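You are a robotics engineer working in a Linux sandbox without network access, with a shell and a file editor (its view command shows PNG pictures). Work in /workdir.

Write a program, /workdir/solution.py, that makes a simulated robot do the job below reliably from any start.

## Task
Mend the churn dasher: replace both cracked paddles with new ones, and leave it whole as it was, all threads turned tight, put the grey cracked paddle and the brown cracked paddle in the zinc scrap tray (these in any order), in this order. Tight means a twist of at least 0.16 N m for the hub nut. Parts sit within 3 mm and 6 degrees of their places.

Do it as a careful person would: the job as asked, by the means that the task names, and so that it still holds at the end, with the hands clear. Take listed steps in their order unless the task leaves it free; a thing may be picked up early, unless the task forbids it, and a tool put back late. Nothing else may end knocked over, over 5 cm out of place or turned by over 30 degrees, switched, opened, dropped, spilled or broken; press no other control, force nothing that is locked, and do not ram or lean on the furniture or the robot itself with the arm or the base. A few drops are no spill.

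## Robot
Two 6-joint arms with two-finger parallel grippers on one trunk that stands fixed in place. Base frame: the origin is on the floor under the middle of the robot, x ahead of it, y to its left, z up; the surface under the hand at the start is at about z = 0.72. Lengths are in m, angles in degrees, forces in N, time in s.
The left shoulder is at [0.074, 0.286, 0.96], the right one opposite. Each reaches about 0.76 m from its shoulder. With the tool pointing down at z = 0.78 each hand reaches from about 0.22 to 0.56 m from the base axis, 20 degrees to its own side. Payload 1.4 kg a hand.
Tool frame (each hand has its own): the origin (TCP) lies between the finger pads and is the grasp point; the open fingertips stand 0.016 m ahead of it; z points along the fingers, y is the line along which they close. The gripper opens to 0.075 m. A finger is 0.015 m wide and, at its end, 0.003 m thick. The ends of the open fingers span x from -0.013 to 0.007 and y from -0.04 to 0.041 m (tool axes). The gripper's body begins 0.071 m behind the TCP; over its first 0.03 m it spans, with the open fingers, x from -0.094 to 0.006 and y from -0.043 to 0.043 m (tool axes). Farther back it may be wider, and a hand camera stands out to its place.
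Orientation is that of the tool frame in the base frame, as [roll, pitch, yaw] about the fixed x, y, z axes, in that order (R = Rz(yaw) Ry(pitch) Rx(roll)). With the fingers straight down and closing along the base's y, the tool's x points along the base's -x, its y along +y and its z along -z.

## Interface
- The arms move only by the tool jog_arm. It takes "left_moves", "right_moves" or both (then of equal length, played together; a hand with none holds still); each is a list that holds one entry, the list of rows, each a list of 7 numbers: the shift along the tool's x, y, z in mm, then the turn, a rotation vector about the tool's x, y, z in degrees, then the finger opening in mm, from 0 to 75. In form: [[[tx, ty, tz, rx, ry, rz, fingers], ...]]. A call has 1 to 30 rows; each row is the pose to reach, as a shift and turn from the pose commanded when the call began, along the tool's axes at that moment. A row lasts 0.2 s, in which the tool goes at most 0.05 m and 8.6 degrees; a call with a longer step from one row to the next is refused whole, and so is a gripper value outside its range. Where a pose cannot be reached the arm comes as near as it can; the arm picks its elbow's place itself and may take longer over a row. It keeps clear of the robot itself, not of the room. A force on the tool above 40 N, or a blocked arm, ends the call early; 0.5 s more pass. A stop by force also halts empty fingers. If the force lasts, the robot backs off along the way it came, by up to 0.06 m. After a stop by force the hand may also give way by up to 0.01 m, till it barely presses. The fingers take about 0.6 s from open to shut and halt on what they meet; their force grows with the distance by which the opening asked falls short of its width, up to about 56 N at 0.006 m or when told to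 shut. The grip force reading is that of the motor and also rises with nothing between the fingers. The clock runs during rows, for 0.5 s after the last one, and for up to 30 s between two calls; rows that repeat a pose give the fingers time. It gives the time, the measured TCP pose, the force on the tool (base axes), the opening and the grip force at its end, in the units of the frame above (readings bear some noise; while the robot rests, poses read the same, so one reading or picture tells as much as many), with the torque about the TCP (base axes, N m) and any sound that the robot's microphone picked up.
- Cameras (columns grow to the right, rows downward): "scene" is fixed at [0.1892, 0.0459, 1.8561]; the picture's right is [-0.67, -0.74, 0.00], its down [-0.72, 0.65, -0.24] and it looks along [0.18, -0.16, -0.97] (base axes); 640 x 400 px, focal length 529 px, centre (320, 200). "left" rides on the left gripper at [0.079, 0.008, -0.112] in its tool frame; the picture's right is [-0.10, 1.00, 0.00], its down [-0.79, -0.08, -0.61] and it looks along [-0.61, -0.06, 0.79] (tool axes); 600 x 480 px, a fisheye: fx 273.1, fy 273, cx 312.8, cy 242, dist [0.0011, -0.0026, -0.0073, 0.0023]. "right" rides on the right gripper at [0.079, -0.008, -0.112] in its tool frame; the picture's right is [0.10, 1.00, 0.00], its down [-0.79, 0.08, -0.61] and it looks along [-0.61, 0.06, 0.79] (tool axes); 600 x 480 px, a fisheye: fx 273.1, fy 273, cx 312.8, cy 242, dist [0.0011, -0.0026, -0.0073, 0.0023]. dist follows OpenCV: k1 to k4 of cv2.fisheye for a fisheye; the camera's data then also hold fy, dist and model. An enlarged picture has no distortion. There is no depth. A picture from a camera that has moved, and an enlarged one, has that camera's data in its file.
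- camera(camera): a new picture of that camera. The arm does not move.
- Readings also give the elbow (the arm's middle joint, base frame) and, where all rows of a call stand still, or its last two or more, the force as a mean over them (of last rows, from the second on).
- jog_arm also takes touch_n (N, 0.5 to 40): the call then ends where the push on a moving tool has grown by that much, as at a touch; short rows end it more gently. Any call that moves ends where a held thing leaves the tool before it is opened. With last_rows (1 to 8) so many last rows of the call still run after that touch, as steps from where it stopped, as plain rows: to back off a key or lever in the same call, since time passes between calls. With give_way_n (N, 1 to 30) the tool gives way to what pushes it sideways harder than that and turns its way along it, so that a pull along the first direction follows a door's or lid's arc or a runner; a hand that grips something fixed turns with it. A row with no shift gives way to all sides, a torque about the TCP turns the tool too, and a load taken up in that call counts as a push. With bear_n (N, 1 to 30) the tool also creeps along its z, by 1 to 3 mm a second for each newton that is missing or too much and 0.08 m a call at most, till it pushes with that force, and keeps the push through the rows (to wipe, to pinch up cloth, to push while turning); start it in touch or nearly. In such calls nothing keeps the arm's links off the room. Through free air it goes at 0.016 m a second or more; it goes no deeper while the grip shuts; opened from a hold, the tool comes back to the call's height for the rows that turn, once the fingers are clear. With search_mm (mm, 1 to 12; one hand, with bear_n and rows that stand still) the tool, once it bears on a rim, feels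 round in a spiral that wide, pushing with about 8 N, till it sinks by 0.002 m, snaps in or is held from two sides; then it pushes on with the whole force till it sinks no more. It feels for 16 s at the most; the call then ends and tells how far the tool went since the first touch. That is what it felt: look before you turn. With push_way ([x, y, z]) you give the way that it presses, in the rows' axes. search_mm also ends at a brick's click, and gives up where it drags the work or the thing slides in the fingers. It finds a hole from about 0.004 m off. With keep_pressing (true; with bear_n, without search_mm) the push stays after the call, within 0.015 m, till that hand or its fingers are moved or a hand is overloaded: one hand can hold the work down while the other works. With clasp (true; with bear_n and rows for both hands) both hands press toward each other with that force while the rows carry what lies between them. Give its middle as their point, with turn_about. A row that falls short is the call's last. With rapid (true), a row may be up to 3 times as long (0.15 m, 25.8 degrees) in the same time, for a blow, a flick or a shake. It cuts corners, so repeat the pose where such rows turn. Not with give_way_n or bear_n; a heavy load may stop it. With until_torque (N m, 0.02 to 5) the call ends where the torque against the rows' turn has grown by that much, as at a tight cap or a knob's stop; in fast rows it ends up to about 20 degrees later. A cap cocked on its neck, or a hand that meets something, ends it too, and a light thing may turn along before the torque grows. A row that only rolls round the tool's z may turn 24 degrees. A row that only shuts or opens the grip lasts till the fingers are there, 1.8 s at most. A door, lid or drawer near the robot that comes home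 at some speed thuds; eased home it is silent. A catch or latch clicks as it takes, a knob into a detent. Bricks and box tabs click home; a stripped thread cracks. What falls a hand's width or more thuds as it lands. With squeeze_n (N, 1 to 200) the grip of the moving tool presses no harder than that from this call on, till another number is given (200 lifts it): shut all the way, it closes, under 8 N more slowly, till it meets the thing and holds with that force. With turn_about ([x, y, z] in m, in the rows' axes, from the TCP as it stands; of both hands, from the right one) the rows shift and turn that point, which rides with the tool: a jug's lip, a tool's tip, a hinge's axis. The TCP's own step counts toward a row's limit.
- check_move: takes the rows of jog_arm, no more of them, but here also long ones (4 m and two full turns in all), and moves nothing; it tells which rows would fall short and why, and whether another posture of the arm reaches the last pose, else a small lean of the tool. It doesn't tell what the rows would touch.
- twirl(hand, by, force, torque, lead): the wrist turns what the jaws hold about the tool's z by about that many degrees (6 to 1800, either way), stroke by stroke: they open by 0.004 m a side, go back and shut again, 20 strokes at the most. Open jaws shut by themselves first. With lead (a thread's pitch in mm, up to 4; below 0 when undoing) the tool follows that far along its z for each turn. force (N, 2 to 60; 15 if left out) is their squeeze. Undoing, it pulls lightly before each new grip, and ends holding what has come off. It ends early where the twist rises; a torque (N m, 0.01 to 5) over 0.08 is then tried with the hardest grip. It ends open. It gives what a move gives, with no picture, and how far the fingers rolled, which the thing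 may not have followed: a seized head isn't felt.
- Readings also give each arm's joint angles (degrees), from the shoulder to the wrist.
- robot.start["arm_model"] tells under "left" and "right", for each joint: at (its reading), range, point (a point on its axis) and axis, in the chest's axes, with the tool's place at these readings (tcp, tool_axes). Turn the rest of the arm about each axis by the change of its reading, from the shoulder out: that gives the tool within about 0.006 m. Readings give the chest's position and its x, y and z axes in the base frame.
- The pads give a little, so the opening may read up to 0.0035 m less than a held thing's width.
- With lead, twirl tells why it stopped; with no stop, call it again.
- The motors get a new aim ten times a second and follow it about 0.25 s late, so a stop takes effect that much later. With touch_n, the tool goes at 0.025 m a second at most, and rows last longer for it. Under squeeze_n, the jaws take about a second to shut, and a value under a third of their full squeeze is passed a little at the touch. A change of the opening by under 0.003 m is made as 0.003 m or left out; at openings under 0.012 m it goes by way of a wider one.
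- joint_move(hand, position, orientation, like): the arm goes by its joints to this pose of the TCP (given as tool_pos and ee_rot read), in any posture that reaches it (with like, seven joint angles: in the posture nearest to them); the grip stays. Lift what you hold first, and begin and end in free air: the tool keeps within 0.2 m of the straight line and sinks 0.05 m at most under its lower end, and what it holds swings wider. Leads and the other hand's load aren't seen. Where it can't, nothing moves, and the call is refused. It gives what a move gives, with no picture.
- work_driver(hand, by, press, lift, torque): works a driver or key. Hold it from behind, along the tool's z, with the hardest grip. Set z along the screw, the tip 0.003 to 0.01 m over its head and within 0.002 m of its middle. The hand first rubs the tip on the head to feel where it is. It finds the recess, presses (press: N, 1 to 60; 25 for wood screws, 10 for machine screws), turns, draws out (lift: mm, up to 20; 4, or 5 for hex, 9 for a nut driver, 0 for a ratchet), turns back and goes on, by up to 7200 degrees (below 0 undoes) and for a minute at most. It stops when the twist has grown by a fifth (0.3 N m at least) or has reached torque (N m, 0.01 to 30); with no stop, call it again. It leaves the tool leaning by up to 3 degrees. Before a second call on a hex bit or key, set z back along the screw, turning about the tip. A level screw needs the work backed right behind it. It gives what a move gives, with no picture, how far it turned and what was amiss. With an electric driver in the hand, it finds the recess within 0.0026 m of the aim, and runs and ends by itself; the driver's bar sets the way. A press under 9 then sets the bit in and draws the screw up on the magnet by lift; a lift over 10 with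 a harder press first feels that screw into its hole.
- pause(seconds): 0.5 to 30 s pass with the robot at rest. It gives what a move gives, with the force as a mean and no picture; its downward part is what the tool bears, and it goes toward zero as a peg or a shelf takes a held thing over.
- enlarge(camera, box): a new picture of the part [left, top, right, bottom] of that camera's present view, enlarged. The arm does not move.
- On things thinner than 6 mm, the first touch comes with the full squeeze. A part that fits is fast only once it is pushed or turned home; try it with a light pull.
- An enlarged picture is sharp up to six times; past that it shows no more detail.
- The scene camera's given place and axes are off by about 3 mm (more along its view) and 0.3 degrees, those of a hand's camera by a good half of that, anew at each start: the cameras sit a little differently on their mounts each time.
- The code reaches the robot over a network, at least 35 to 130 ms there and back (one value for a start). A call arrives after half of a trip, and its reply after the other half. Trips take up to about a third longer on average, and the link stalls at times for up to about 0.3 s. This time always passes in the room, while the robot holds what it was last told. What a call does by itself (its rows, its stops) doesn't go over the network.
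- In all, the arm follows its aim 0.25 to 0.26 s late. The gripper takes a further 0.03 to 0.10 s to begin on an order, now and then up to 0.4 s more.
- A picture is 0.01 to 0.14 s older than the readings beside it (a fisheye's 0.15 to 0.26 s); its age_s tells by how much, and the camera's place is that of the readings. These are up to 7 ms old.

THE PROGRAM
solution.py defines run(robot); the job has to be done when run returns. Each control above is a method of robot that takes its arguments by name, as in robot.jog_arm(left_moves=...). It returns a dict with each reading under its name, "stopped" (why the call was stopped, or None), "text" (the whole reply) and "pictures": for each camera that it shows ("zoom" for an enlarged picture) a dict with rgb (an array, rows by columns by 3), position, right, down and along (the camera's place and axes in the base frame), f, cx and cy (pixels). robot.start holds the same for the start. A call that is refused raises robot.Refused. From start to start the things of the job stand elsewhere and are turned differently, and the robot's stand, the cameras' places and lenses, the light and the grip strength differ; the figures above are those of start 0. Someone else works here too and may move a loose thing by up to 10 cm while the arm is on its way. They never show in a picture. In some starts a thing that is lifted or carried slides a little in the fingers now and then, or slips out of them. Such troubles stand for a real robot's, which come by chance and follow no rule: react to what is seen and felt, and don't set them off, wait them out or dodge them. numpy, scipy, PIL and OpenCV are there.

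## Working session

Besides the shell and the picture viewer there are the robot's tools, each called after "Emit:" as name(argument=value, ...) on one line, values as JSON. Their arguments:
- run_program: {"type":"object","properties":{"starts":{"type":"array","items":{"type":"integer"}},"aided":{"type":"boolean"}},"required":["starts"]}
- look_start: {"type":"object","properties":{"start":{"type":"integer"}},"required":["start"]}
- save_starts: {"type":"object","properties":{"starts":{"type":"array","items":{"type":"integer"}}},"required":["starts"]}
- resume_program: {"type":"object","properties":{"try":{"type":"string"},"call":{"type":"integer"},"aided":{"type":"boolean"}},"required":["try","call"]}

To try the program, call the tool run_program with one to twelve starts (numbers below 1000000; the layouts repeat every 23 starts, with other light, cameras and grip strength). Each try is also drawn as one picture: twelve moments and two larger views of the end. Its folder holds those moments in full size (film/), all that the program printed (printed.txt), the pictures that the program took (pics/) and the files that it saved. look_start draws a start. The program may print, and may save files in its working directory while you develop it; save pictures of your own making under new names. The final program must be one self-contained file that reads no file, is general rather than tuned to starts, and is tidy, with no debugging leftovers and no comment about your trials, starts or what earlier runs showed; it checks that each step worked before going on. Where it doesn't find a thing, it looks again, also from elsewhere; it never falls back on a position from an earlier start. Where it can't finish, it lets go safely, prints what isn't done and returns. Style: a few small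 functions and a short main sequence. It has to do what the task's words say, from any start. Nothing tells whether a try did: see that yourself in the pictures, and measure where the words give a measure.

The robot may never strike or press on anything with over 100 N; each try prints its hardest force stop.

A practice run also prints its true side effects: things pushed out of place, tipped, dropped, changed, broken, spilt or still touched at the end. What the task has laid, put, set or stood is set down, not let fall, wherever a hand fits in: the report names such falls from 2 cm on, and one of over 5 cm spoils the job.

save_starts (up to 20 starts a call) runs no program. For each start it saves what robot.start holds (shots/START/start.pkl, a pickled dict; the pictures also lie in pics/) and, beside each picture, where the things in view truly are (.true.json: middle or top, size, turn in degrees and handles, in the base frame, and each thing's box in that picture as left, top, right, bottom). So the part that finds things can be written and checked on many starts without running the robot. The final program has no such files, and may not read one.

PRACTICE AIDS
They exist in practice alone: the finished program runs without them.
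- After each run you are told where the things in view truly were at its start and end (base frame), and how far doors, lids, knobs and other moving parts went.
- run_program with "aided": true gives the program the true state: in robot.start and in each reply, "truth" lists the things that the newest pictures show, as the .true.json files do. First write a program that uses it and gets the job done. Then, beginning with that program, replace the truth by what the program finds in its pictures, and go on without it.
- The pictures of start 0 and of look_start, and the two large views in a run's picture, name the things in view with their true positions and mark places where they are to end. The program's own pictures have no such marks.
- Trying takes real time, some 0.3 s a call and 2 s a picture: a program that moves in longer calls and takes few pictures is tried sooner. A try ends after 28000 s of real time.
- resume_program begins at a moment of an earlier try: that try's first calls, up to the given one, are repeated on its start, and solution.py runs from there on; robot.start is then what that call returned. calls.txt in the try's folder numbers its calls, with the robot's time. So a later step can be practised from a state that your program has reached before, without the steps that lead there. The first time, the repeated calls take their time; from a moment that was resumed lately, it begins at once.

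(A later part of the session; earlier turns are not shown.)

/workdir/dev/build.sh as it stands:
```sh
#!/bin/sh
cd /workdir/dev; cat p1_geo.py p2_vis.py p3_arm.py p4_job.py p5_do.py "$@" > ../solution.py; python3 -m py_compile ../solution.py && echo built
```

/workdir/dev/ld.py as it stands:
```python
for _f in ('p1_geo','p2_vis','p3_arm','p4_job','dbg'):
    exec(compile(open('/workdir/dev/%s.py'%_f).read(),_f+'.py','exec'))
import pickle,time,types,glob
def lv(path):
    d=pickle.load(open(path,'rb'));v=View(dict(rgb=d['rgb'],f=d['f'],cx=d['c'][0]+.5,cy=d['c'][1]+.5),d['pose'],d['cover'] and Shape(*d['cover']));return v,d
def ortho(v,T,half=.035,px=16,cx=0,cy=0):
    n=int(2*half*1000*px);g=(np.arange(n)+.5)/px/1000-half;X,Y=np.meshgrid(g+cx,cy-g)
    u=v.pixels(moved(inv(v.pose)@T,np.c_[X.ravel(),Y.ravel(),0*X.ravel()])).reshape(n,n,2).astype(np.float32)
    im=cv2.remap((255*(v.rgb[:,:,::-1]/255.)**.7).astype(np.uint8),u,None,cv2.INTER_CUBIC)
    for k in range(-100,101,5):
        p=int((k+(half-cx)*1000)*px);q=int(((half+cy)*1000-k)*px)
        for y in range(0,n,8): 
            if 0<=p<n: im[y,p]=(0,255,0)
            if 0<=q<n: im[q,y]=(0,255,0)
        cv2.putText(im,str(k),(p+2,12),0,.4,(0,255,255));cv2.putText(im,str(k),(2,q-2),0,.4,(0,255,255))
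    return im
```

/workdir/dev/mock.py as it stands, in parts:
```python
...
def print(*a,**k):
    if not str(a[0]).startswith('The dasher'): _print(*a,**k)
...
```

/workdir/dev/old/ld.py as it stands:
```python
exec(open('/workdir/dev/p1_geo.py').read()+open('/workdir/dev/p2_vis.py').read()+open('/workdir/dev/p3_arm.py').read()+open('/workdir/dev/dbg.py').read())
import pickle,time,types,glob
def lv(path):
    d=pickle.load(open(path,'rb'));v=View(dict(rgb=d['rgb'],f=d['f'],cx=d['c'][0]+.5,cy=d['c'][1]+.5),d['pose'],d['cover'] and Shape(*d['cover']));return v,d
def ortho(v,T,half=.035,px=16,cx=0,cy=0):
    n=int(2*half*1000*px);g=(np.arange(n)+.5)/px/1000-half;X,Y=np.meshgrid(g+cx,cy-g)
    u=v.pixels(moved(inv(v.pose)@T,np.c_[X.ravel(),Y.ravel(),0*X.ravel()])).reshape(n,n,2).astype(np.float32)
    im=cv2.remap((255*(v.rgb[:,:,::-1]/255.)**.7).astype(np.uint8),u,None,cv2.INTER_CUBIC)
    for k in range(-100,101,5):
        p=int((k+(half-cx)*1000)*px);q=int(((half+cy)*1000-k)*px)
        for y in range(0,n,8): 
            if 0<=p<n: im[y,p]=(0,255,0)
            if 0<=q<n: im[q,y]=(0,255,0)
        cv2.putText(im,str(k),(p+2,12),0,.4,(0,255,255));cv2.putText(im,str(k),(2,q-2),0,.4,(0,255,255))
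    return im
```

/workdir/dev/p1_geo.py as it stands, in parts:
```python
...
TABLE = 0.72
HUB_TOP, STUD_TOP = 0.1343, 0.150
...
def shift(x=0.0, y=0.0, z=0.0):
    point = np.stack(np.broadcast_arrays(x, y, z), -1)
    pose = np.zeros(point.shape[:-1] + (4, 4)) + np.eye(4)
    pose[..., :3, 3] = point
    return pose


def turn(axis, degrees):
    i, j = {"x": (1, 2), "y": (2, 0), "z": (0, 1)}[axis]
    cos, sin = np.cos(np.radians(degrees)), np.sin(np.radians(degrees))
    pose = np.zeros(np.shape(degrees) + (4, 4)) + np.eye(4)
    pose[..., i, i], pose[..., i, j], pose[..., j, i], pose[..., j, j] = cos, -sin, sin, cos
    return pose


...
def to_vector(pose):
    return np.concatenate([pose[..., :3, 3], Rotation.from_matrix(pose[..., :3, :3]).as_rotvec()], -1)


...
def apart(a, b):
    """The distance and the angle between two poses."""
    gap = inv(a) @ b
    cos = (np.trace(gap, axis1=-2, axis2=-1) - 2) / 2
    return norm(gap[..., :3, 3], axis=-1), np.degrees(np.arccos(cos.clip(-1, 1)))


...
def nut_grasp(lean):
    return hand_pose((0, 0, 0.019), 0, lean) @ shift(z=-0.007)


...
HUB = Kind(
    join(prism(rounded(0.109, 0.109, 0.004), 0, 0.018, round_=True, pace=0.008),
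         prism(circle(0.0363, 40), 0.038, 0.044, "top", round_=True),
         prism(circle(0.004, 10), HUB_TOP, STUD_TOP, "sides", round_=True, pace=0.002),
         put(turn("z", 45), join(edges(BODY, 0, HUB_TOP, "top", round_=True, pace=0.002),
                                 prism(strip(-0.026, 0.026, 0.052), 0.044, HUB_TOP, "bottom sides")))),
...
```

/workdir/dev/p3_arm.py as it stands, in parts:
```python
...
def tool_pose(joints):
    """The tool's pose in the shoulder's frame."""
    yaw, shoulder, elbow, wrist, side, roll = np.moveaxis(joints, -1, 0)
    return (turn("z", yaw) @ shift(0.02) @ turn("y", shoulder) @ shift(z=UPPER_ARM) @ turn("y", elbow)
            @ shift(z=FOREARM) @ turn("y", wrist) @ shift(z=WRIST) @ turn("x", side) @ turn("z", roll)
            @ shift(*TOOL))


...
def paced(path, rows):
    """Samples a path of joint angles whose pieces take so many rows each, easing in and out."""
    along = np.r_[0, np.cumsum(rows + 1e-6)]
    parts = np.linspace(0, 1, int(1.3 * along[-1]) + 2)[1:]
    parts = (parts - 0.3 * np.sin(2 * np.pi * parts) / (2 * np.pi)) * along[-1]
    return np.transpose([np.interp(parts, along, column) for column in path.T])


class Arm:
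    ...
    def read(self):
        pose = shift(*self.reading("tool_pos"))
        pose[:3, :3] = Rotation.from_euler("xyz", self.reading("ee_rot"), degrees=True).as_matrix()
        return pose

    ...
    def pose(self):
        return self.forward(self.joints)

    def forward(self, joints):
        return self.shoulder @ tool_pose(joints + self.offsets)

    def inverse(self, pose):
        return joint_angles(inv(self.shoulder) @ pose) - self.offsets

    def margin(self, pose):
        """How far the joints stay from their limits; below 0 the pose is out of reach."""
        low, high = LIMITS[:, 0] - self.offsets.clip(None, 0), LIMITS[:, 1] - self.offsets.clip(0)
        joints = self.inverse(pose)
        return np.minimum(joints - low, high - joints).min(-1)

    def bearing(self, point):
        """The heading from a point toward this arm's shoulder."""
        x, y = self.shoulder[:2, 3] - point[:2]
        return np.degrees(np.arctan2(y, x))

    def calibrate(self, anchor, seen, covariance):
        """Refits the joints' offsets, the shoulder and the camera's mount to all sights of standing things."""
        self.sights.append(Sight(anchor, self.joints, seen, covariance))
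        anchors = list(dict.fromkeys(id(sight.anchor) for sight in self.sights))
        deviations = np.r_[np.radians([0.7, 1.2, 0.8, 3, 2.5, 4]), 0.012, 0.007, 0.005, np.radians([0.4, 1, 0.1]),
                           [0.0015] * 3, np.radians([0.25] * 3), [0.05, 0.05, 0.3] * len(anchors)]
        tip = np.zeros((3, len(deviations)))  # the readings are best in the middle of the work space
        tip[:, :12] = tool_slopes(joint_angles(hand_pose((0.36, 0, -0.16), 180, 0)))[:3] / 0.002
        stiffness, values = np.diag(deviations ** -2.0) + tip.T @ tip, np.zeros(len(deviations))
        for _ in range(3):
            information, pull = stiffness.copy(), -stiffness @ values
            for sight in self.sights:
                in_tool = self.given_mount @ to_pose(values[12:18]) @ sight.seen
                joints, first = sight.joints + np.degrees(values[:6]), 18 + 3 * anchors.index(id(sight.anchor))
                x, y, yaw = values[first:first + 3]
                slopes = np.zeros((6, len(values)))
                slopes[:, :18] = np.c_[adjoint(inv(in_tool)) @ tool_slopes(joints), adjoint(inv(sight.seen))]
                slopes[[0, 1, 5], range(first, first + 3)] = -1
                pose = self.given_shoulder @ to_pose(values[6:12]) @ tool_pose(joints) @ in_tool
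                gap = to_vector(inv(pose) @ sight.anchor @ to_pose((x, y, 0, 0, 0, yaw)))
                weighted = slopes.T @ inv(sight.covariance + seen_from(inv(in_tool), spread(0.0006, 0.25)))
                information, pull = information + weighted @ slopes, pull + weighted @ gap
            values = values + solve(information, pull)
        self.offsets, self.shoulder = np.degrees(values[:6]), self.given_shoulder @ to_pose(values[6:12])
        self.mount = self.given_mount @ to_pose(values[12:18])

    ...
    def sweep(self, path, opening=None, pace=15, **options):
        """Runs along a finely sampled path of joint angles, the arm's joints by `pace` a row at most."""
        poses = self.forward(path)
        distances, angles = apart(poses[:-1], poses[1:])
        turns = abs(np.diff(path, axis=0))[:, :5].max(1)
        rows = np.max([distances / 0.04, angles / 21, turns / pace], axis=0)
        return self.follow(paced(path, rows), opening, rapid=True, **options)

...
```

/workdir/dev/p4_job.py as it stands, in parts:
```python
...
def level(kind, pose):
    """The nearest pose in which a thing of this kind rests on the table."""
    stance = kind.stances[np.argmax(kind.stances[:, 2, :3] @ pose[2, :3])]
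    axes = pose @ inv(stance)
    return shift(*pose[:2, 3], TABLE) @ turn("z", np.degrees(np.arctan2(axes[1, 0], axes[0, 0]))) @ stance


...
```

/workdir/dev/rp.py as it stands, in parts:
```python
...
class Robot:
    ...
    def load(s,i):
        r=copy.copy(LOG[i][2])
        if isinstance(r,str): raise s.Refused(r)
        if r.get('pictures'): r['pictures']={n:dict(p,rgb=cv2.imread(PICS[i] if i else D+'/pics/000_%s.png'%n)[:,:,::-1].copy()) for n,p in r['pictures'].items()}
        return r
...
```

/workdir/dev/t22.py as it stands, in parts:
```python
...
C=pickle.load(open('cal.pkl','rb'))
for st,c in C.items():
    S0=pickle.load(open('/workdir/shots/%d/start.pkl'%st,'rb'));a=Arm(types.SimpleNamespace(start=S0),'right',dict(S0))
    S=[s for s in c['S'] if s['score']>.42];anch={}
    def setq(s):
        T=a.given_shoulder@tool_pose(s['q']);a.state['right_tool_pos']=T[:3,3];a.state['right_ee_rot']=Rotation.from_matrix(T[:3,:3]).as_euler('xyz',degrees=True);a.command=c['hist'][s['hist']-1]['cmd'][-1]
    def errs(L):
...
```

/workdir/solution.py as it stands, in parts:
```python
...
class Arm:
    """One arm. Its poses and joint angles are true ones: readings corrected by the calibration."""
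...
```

```bash
cd /workdir/dev; cat > t23.py <<'EOF'
exec(open('t22.py').read().split('for st,c in')[0])
for st,c in C.items():
    S0=pickle.load(open('/workdir/shots/%d/start.pkl'%st,'rb'));a=Arm(types.SimpleNamespace(start=S0),'right',dict(S0))
    S=[s for s in c['S'] if s['score']>.42];anch={}
    def setq(s):
        T=a.given_shoulder@tool_pose(s['q']);a.state['right_tool_pos']=T[:3,3];a.state['right_ee_rot']=Rotation.from_matrix(T[:3,:3]).as_euler('xyz',degrees=True);a.command=c['hist'][s['hist']-1]['cmd'][-1]
    def errs(L):
        E=[]
        for s in L:
            setq(s);h=shift(z=.05 if s['rest'] else .1);E.append(to_vector(inv(s['obj']@h)@a.pose@a.mount@s['seen']@h)*np.repeat([1e3,57.3],3))
        return np.array(E)
    H=[s for s in S if not s['rest']];Rr=[s for s in S if s['rest']]
    rng=np.random.default_rng(0);L=[H[k] for k in rng.permutation(len(H))[:5]]+Rr[:1];L+=[s for s in S if not any(s is x for x in L)]
    for n,s in enumerate(L):
        setq(s);a.calibrate(anch.setdefault(s['rest'],level(HUB,a.pose@a.mount@s['seen'])),s['seen'],s['cov'])
        if n in(2,4,5,len(L)-1):
            E,F=errs(H),errs(Rr);print(st,n+1,'hub',E.mean(0),'sd',E.std(0),'rest',F.mean(0),'sd',F.std(0),'off',a.offsets,to_vector(inv(a.given_shoulder)@a.shoulder)*np.repeat([1e3,57.3],3))
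EOF
OMP_NUM_THREADS=1 python3 t23.py
```

```text
3 3 hub [ 1.   0.3  0.4  0.2 -0.  -0.2] sd [1.6 1.4 0.5 0.2 0.3 0.4] rest [-0.8  3.1  5.7  1.   0.9 -0.3] sd [1.3 1.4 0.5 0.1 0.3 0.7] off [-0.   0.2  0.5  2.1 -0.6 -0.9] [11.9 -0.3  0.1 -0.2 -0.  -0. ]
3 5 hub [0.3 0.5 0.4 0.2 0.1 0.1] sd [1.2 1.1 0.5 0.2 0.3 0.4] rest [-1.6  3.4  5.6  0.8  0.8 -0.2] sd [1.2 1.1 0.4 0.1 0.3 0.7] off [-0.   0.3  0.1  2.6 -0.5 -1.1] [11.6 -0.3 -0.9 -0.1 -0.  -0. ]
3 6 hub [0.6 0.6 0.7 0.  0.  0.1] sd [1.2 0.8 0.6 0.4 0.3 0.4] rest [ 0.1  1.7  0.6  0.   0.2 -0.1] sd [0.9 1.3 0.4 0.1 0.2 0.8] off [ 0.   1.5  0.1  2.4 -0.5 -1.2] [11.1 -0.1 -0.4 -0.2 -1.1  0. ]
3 29 hub [-0.4  0.1  0.2 -0.1 -0.1 -0.1] sd [0.8 0.6 0.4 0.3 0.3 0.4] rest [ 0.6  1.1  0.3  0.1  0.2 -0.2] sd [0.9 0.8 0.3 0.1 0.3 0.7] off [-0.1  0.8 -0.   3.  -0.7 -1.1] [11.3  0.2 -4.4 -0.4 -1.  -0. ]
11 3 hub [-0.5  0.1 -0.1  0.2  0.2  0.7] sd [1.6 1.9 1.5 0.3 0.3 0.2] rest [ 0.8  5.4 10.7  1.3  0.2  0.9] sd [0.9 1.  0.4 0.1 0.1 0.1] off [-0.2 -0.9 -0.  -3.1 -2.4 -3.6] [-13.8  -3.2   0.2   0.2   0.6  -0. ]
11 5 hub [ 0.7  1.5 -0.1  0.  -0.   0.7] sd [0.6 0.8 0.8 0.2 0.3 0.2] rest [-0.2  9.4  9.5  1.3  0.   0.8] sd [0.9 1.2 0.6 0.2 0.2 0.2] off [-0.2 -0.2 -0.6 -3.6 -2.3 -3.6] [-17.1  -3.    3.7   0.3   0.7  -0. ]
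11 6 hub [ 0.2  2.4  0.1 -0.  -0.1  0.9] sd [0.6 0.7 1.  0.4 0.3 0.2] rest [-2.4  6.6  0.4  0.1  0.4  1.1] sd [0.6 0.8 0.3 0.1 0.1 0.2] off [-0.1  1.  -0.6 -3.6 -2.6 -3.6] [-17.3  -3.1   2.   -0.1  -0.6  -0. ]
11 30 hub [ 0.   3.1  0.3 -0.1 -0.2  0.8] sd [0.5 0.7 0.6 0.4 0.3 0.2] rest [-3.7  8.3 -0.1 -0.   0.3  1.1] sd [0.8 0.8 0.4 0.1 0.1 0.2] off [ 0.1  1.4 -0.8 -3.6 -2.3 -3.4] [-18.5  -3.6   2.5  -0.1  -0.8   0. ]
6 3 hub [ 0.6  1.1  0.3 -0.  -0.4 -0. ] sd [0.9 0.9 0.8 0.3 0.6 0.1] rest [-2.5  5.7  4.4  1.2 -0.1 -0.1] sd [0.9 0.9 0.7 0.3 0.3 0.2] off [ 0.   0.8 -0.2 -1.  -1.3 -5.2] [-4.6  0.5  0.6 -0.2 -0.6  0. ]
6 5 hub [ 0.   1.1 -0.  -0.  -0.1  0.1] sd [0.7 0.7 0.6 0.3 0.5 0.1] rest [-2.4  5.1  4.   1.   0.  -0. ] sd [0.8 0.8 0.6 0.2 0.3 0.2] off [ 0.   0.8 -0.3 -0.6 -1.4 -5.4] [-4.1  0.5  0.1 -0.2 -0.6  0. ]
6 6 hub [-0.1  1.4 -0.1 -0.1 -0.1  0.4] sd [0.7 0.7 0.5 0.4 0.5 0.1] rest [-2.3  3.3  0.4  0.2 -0.   0.2] sd [0.7 0.7 0.6 0.2 0.3 0.2] off [ 0.   1.5 -0.3 -0.6 -1.4 -5.6] [-3.7  0.7 -0.1 -0.3 -1.2  0. ]
6 30 hub [-0.5  1.9  0.2 -0.1 -0.1  0.6] sd [0.7 0.6 0.5 0.4 0.4 0.1] rest [-3.4  3.6  0.2  0.1  0.   0.4] sd [0.5 0.6 0.6 0.2 0.3 0.2] off [ 0.1  1.6 -0.1 -0.8 -1.4 -5.7] [-3.7  0.3  0.4 -0.3 -1.4  0. ]
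19 3 hub [ 2.2  0.5 -0.7 -0.   0.1 -0.1] sd [1.5 1.2 1.  0.2 0.3 0.1] rest [ 4.1  5.7  5.   0.7  0.7 -0.9] sd [1.1 1.6 1.  0.1 0.3 0.9] off [-0.  -0.1 -0.2  0.9  0.4  3.2] [ 3.9 -0.8  3.6 -0.   0.8 -0. ]
19 5 hub [ 1.5  0.7 -0.4 -0.1  0.  -0.2] sd [1.1 1.1 0.7 0.2 0.3 0.1] rest [ 3.3  5.1  4.2  0.7  0.7 -0.8] sd [0.9 1.5 0.7 0.2 0.3 0.8] off [-0.  -0.4 -0.2  1.   0.2  3.3] [ 4.  -0.7  2.3 -0.3  0.7 -0. ]
19 6 hub [ 1.2  0.5 -0.2 -0.2 -0.  -0.1] sd [1.  1.1 0.6 0.3 0.3 0.2] rest [ 3.   3.1 -0.   0.1  0.5 -0.7] sd [0.9 1.5 0.6 0.2 0.2 0.8] off [-0.   0.5 -0.2  1.   0.1  3.3] [ 3.9 -1.2  1.7 -0.4 -0.1 -0. ]
19 28 hub [-1.2  0.5  0.2 -0.1 -0.1  0.4] sd [0.7 0.9 0.6 0.4 0.3 0.1] rest [-3.   1.9  0.2  0.   0.3 -0.2] sd [0.7 1.2 0.3 0.2 0.2 0.8] off [0.5 0.5 0.3 0.8 0.1 3.3] [ 4.3 -4.6  0.4 -0.2 -0.4  0. ]
```

```bash
cd /workdir/dev; python3 - <<'EOF'
import re
s=open('p3_arm.py').read()
s=s.replace('''        deviations = np.r_[np.radians([0.7, 1.2, 0.8, 3, 2.5, 4]), 0.012, 0.007, 0.005, np.radians([0.4, 1, 0.1]),
''','''        deviations = np.r_[np.radians([0.7, 0.8, 0.8, 3, 2.5, 4]), 0.012, 0.007, 0.005, np.radians([0.4, 0.6, 0.1]),
''')
s=s.replace('''        stiffness, values = np.diag(deviations ** -2.0) + tip.T @ tip, np.zeros(len(deviations))
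        for _ in range(3):
            information, pull = stiffness.copy(), -stiffness @ values
''','''        stiffness, sag = np.diag(deviations ** -2.0) + tip.T @ tip, np.zeros(len(deviations))
        sag[[1, 10]] = np.radians([1.1, -1])  # the upper arm droops, which a tilt of the shoulder offsets
        values = sag
        for _ in range(3):
            information, pull = stiffness.copy(), stiffness @ (sag - values)
''')
s=s.replace('''        """Runs along a finely sampled path of joint angles, the arm's joints by `pace` a row at most."""
        poses = self.forward(path)
        distances, angles = apart(poses[:-1], poses[1:])
        turns = abs(np.diff(path, axis=0))[:, :5].max(1)
        rows = np.max([distances / 0.04, angles / 21, turns / pace], axis=0)
''','''        """Runs along a finely sampled path of joint angles, each joint by `pace` a row at most."""
        poses = self.forward(path)
        distances, angles = apart(poses[:-1], poses[1:])
        rows = np.max([distances / 0.04, angles / 22, (abs(np.diff(path, axis=0)) / pace).max(1)], axis=0)
''')
open('p3_arm.py','w').write(s)
EOF
OMP_NUM_THREADS=1 python3 t23.py | cut -c1-170
cat > t24.py <<'EOF'
exec(open('t22.py').read().split('for st,c in')[0])
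S0=pickle.load(open('/workdir/shots/3/start.pkl','rb'));a=Arm(types.SimpleNamespace(start=S0),'right',dict(S0))
for x,y in ((.455,-.23),(.505,-.28),(.505,-.13),(.555,-.28),(.555,-.13),(.575,-.13)):
    seat=shift(x,y,TABLE+HUB_TOP+.0025);print(x,y)
    for lean in (12,18,24,30,36,42,48):
        out=''
        for half in range(105,25,-10):
            H=seat@turn('z',a.bearing(seat[:3,3])+np.linspace(-half,half,41))@nut_grasp(lean);J=a.inverse(shift(z=.01)@H)
            rows=len(paced(J,np.maximum(2*half/40/22,(abs(np.diff(J,axis=0))/[8,8,8,8,8,22]).max(1))))
            t=6.3*360/(2*half)*(2*(rows*.2+.62)+.6)
            out+='  %3d:e%3.0f m%3.0f t%3.0f'%(half,J[:,2].min(),a.margin(shift(z=[[0],[.02]])@H).min(),t)
        print('  ',lean,out)
EOF
python3 t24.py
```

```text
3 3 hub [ 0.8  0.1  0.7  0.  -0.1 -0.1] sd [1.5 1.  0.5 0.3 0.3 0.4] rest [ 0.5  1.6  2.3  0.4  0.3 -0.3] sd [1.1 1.5 0.5 0.1 0.3 0.7] off [-0.   1.1  0.4  2.  -0.5 -1. ]
3 5 hub [0.2 0.4 0.6 0.1 0.  0. ] sd [1.2 0.8 0.5 0.3 0.3 0.4] rest [-0.5  2.2  3.1  0.4  0.4 -0.2] sd [1.  1.2 0.4 0.1 0.2 0.7] off [-0.   1.   0.1  2.5 -0.5 -1.1] [10.9
3 6 hub [0.4 0.5 0.7 0.  0.  0.1] sd [1.2 0.8 0.6 0.4 0.3 0.4] rest [ 0.2  1.4  0.5 -0.   0.1 -0.1] sd [0.9 1.3 0.4 0.1 0.2 0.8] off [ 0.   1.6  0.1  2.4 -0.5 -1.2] [10.8
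3 29 hub [-0.6  0.1  0.2 -0.1 -0.1 -0.1] sd [0.8 0.6 0.4 0.3 0.3 0.4] rest [ 0.4  1.   0.3  0.1  0.2 -0.2] sd [0.9 0.8 0.3 0.1 0.3 0.7] off [-0.1  0.8 -0.   3.  -0.7 -1.1
11 3 hub [-0.4  0.1  0.3  0.2  0.1  0.7] sd [1.7 2.1 1.5 0.5 0.3 0.2] rest [0.5 2.7 6.2 0.3 0.2 1. ] sd [0.9 1.  0.6 0.1 0.1 0.2] off [-0.2  0.5 -0.1 -3.3 -2.4 -3.7] [-14
11 5 hub [ 0.5  1.6  0.   0.1 -0.1  0.8] sd [0.6 0.7 0.8 0.3 0.3 0.2] rest [-0.7  7.1  6.   0.5  0.1  0.9] sd [0.7 0.9 0.7 0.1 0.1 0.2] off [-0.2  0.7 -0.6 -3.7 -2.3 -3.7
11 6 hub [-0.   2.3  0.1  0.  -0.1  0.8] sd [0.6 0.7 0.9 0.5 0.3 0.2] rest [-2.4  6.1  0.3 -0.1  0.4  1. ] sd [0.6 0.7 0.3 0.1 0.1 0.2] off [-0.2  1.3 -0.6 -3.6 -2.5 -3.6
11 30 hub [-0.3  3.1  0.4 -0.1 -0.2  0.8] sd [0.5 0.7 0.6 0.4 0.3 0.2] rest [-3.8  8.3 -0.1 -0.   0.3  1. ] sd [0.8 0.7 0.4 0.1 0.1 0.2] off [ 0.1  1.4 -0.8 -3.6 -2.3 -3.
6 3 hub [ 0.3  1.1  0.4 -0.1 -0.4 -0. ] sd [0.9 0.9 0.8 0.3 0.6 0.1] rest [-2.8  4.9  2.3  0.9 -0.1 -0.1] sd [0.9 0.9 0.7 0.3 0.4 0.2] off [ 0.   1.2 -0.2 -1.  -1.3 -5.1]
6 5 hub [-0.2  1.2  0.  -0.1 -0.2  0.1] sd [0.7 0.7 0.5 0.3 0.5 0.1] rest [-2.7  4.3  2.   0.7 -0.  -0. ] sd [0.8 0.7 0.6 0.2 0.3 0.2] off [ 0.   1.2 -0.4 -0.6 -1.4 -5.3]
6 6 hub [-0.4  1.4 -0.1 -0.1 -0.1  0.4] sd [0.7 0.7 0.5 0.4 0.5 0.1] rest [-2.6  3.2  0.4  0.2 -0.   0.2] sd [0.7 0.6 0.6 0.2 0.3 0.2] off [ 0.   1.5 -0.3 -0.6 -1.4 -5.6]
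6 30 hub [-0.8  1.9  0.2 -0.1 -0.1  0.6] sd [0.7 0.6 0.5 0.4 0.4 0.1] rest [-3.7  3.6  0.2  0.1  0.   0.4] sd [0.5 0.6 0.6 0.2 0.3 0.2] off [ 0.1  1.6 -0.1 -0.8 -1.4 -5.7
19 3 hub [ 2.   0.4 -0.3  0.1  0.   0. ] sd [1.3 1.1 0.8 0.4 0.3 0.1] rest [ 4.5  3.9  3.1  0.3  0.3 -0.7] sd [1.1 1.5 0.7 0.2 0.3 0.9] off [-0.1  0.8 -0.2  0.8  0.3  3. 
19 5 hub [ 1.4  0.3 -0.1 -0.1 -0.  -0.2] sd [1.1 1.1 0.6 0.3 0.3 0.1] rest [ 3.7  3.6  2.2  0.3  0.5 -0.8] sd [1.  1.5 0.7 0.2 0.2 0.8] off [-0.1  0.3 -0.2  1.   0.2  3.3
19 6 hub [ 1.2  0.4 -0.1 -0.1 -0.1 -0.1] sd [1.  1.2 0.6 0.4 0.3 0.1] rest [ 3.3  2.6 -0.3  0.   0.4 -0.7] sd [1.  1.6 0.6 0.2 0.2 0.8] off [-0.   0.7 -0.2  1.   0.1  3.3
19 28 hub [-1.4  0.4  0.2 -0.1 -0.1  0.4] sd [0.7 0.9 0.6 0.4 0.3 0.1] rest [-3.   1.7  0.2 -0.   0.3 -0.2] sd [0.7 1.2 0.3 0.2 0.2 0.8] off [0.5 0.5 0.3 0.8 0.1 3.3] [ 4
0.455 -0.23
   12   105:e 70 m 14 t 76   95:e 71 m 20 t 79   85:e 71 m 23 t 83   75:e 72 m 25 t 82   65:e 72 m 27 t 88   55:e 73 m 29 t 96   45:e 73 m 31 t107   35:e 73 m 32 t124
   18   105:e 67 m 11 t 76   95:e 69 m 19 t 79   85:e 72 m 23 t 83   75:e 74 m 27 t 88   65:e 76 m 30 t 88   55:e 78 m 34 t 96   45:e 79 m 37 t107   35:e 80 m 40 t124
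   24   105:e 64 m  7 t 93   95:e 68 m 16 t 94   85:e 72 m 22 t 94   75:e 76 m 28 t 94   65:e 79 m 34 t102   55:e 82 m 39 t104   45:e 85 m 43 t107   35:e 87 m 47 t124
   30   105:e 61 m  4 t115   95:e 66 m 14 t117   85:e 72 m 21 t115   75:e 77 m 29 t119   65:e 82 m 36 t116   55:e 87 m 43 t120   45:e 90 m 49 t127   35:e 94 m 54 t150
   36   105:e 57 m -0 t137   95:e 64 m 11 t141   85:e 71 m 20 t142   75:e 78 m 30 t137   65:e 85 m 39 t137   55:e 91 m 48 t137   45:e 96 m 54 t147   35:e100 m 54 t163
   42   105:e 52 m -5 t162   95:e 62 m  6 t165   85:e 71 m 18 t163   75:e 79 m 30 t161   65:e 88 m 42 t158   55:e 95 m 47 t162   45:e101 m 47 t167   35:e106 m 47 t176
   48   105:e 47 m-10 t193   95:e 59 m  1 t194   85:e 70 m 15 t190   75:e 80 m 29 t191   65:e 90 m 40 t186   55:e 98 m 40 t178   45:e106 m 40 t187   35:e111 m 40 t202
0.505 -0.28
   12   105:e 52 m 11 t 76   95:e 53 m 13 t 79   85:e 54 m 16 t 83   75:e 54 m 18 t 82   65:e 55 m 21 t 88   55:e 56 m 23 t 96   45:e 56 m 24 t107   35:e 57 m 26 t124
   18   105:e 49 m  7 t 80   95:e 52 m 12 t 79   85:e 54 m 16 t 83   75:e 57 m 20 t 88   65:e 60 m 25 t 88   55:e 62 m 28 t 96   45:e 64 m 32 t107   35:e 65 m 34 t124
   24   105:e 44 m  3 t 98   95:e 50 m  9 t 98   85:e 55 m 16 t 99   75:e 60 m 22 t100   65:e 64 m 28 t102   55:e 68 m 34 t104   45:e 71 m 39 t107   35:e 74 m 43 t124
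   30   105:e 39 m -2 t124   95:e 47 m  7 t122   85:e 55 m 15 t121   75:e 62 m 24 t119   65:e 68 m 32 t123   55:e 73 m 39 t120   45:e 77 m 46 t127   35:e 81 m 51 t137
   36   105:e 33 m -8 t149   95:e 45 m  3 t146   85:e 55 m 14 t142   75:e 63 m 25 t143   65:e 71 m 35 t144   55:e 78 m 45 t145   45:e 83 m 53 t147   35:e 88 m 59 t163
   42   105:e 25 m-16 t180   95:e 41 m -1 t175   85:e 54 m 12 t169   75:e 65 m 26 t167   65:e 74 m 39 t165   55:e 82 m 50 t162   45:e 89 m 55 t167   35:e 94 m 58 t176
   48   105:e 12 m-30 t219   95:e 37 m -7 t203   85:e 53 m 10 t195   75:e 66 m 26 t191   65:e 77 m 41 t186   55:e 87 m 45 t178   45:e 95 m 50 t187   35:e101 m 50 t202
0.505 -0.13
   12   105:e 35 m  3 t 76   95:e 36 m  6 t 79   85:e 37 m  9 t 83   75:e 38 m 11 t 82   65:e 39 m 13 t 88   55:e 40 m 16 t 96   45:e 41 m 18 t107   35:e 41 m 19 t124
   18   105:e 30 m -2 t 85   95:e 34 m  4 t 84   85:e 38 m  9 t 83   75:e 42 m 14 t 88   65:e 45 m 19 t 88   55:e 48 m 23 t 96   45:e 51 m 26 t107   35:e 53 m 29 t124
   24   105:e 22 m -8 t106   95:e 31 m  1 t103   85:e 39 m  9 t105   75:e 45 m 16 t100   65:e 51 m 23 t102   55:e 55 m 29 t104   45:e 59 m 34 t117   35:e 62 m 39 t124
   30   105:e  9 m-20 t145   95:e 28 m -3 t132   85:e 39 m  8 t126   75:e 48 m 18 t125   65:e 55 m 27 t123   55:e 62 m 35 t120   45:e 67 m 42 t127   35:e 71 m 47 t137
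   36   105:e  0 m-23 t175   95:e 23 m -8 t160   85:e 39 m  7 t153   75:e 50 m 20 t149   65:e 60 m 31 t144   55:e 67 m 41 t145   45:e 74 m 50 t147   35:e 79 m 56 t163
   42   105:e  0 m-26 t201   95:e 15 m-15 t194   85:e 38 m  6 t174   75:e 52 m 21 t167   65:e 63 m 35 t165   55:e 73 m 47 t162   45:e 80 m 56 t167   35:e 86 m 62 t176
   48   105:e  0 m-30 t227   95:e  0 m-23 t237   85:e 36 m  3 t206   75:e 54 m 22 t197   65:e 67 m 39 t186   55:e 78 m 45 t178   45:e 86 m 51 t177   35:e 92 m 57 t189
0.555 -0.28
   12   105:e 18 m -6 t 76   95:e 20 m -3 t 79   85:e 22 m  0 t 83   75:e 23 m  3 t 82   65:e 25 m  6 t 88   55:e 26 m  8 t 96   45:e 27 m 10 t107   35:e 28 m 11 t124
   18   105:e  0 m-14 t106   95:e 16 m -7 t 94   85:e 24 m  1 t 89   75:e 29 m  8 t 88   65:e 34 m 13 t 95   55:e 38 m 18 t 96   45:e 41 m 22 t107   35:e 43 m 25 t124
   24   105:e  0 m-16 t124   95:e  9 m-14 t122   85:e 24 m  2 t110   75:e 34 m 11 t106   65:e 41 m 19 t102   55:e 46 m 25 t104   45:e 51 m 31 t117   35:e 54 m 35 t124
   30   105:e  0 m-19 t149   95:e  0 m-14 t160   85:e 25 m  1 t131   75:e 37 m 14 t125   65:e 46 m 24 t123   55:e 54 m 32 t129   45:e 59 m 39 t127   35:e 64 m 45 t137
   36   105:e  0 m-22 t171   95:e  0 m-16 t180   85:e 24 m  0 t158   75:e 40 m 16 t149   65:e 51 m 28 t144   55:e 60 m 39 t145   45:e 67 m 47 t147   35:e 72 m 54 t163
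   42   105:e  0 m-25 t197   95:e  0 m-19 t208   85:e 23 m -2 t185   75:e 43 m 17 t173   65:e 56 m 32 t165   55:e 66 m 45 t162   45:e 74 m 55 t167   35:e 80 m 62 t176
   48   105:e  0 m-29 t223   95:e  0 m-22 t232   85:e 21 m -5 t217   75:e 44 m 18 t197   65:e 60 m 36 t186   55:e 71 m 45 t178   45:e 80 m 51 t177   35:e 87 m 58 t189
0.555 -0.13
   12   105:e  0 m-14 t 76   95:e  0 m-14 t 79   85:e  0 m-14 t 83   75:e  0 m-14 t 82   65:e  0 m-14 t 88   55:e  0 m-14 t 96   45:e  0 m-14 t107   35:e  0 m-14 t124
   18   105:e  0 m-14 t 98   95:e  0 m-14 t 98   85:e  0 m-14 t105   75:e  0 m-14 t112   65:e  0 m-14 t123   55:e  8 m-14 t112   45:e 17 m -3 t107   35:e 22 m  4 t124
   24   105:e  0 m-15 t115   95:e  0 m-14 t122   85:e  0 m-14 t131   75:e  0 m-14 t143   65:e 18 m -3 t116   55:e 28 m 11 t112   45:e 35 m 18 t117   35:e 40 m 23 t124
   30   105:e  0 m-18 t141   95:e  0 m-14 t151   85:e  0 m-14 t158   75:e  7 m-14 t155   65:e 28 m 11 t130   55:e 39 m 23 t129   45:e 46 m 30 t127   35:e 52 m 36 t137
   36   105:e  0 m-21 t167   95:e  0 m-15 t175   85:e  0 m-14 t185   75:e 17 m -3 t167   65:e 36 m 19 t151   55:e 47 m 31 t145   45:e 56 m 40 t147   35:e 62 m 46 t163
   42   105:e  0 m-24 t188   95:e  0 m-18 t199   85:e  0 m-14 t211   75:e 22 m  4 t185   65:e 42 m 26 t172   55:e 55 m 39 t162   45:e 64 m 48 t167   35:e 70 m 55 t176
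   48   105:e  0 m-28 t210   95:e  0 m-21 t227   85:e  0 m-14 t238   75:e 26 m  8 t209   65:e 47 m 31 t193   55:e 61 m 45 t186   45:e 71 m 51 t177   35:e 78 m 58 t189
0.575 -0.13
   12   105:e  0 m-14 t 76   95:e  0 m-14 t 79   85:e  0 m-14 t 83   75:e  0 m-14 t 82   65:e  0 m-14 t 88   55:e  0 m-14 t 96   45:e  0 m-14 t107   35:e  0 m-14 t124
   18   105:e  0 m-14 t 76   95:e  0 m-14 t 79   85:e  0 m-14 t 83   75:e  0 m-14 t 82   65:e  0 m-14 t 88   55:e  0 m-14 t 96   45:e  0 m-14 t107   35:e  0 m-14 t124
   24   105:e  0 m-15 t111   95:e  0 m-14 t113   85:e  0 m-14 t121   75:e  0 m-14 t131   65:e  0 m-14 t137   55:e  0 m-14 t153   45:e 18 m -3 t127   35:e 26 m  8 t124
   30   105:e  0 m-17 t132   95:e  0 m-14 t141   85:e  0 m-14 t153   75:e  0 m-14 t161   65:e  0 m-14 t172   55:e 25 m  7 t137   45:e 35 m 18 t137   35:e 42 m 26 t137
   36   105:e  0 m-20 t158   95:e  0 m-14 t170   85:e  0 m-14 t174   75:e  0 m-14 t185   65:e 20 m  1 t165   55:e 37 m 20 t153   45:e 47 m 31 t147   35:e 54 m 38 t163
   42   105:e  0 m-23 t184   95:e  0 m-17 t189   85:e  0 m-14 t206   75:e  0 m-14 t209   65:e 29 m 13 t179   55:e 45 m 29 t170   45:e 56 m 40 t167   35:e 63 m 48 t176
   48   105:e  0 m-27 t210   95:e  0 m-20 t218   85:e  0 m-14 t227   75:e  0 m-14 t240   65:e 36 m 20 t193   55:e 53 m 37 t186   45:e 64 m 48 t177   35:e 72 m 56 t189
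```

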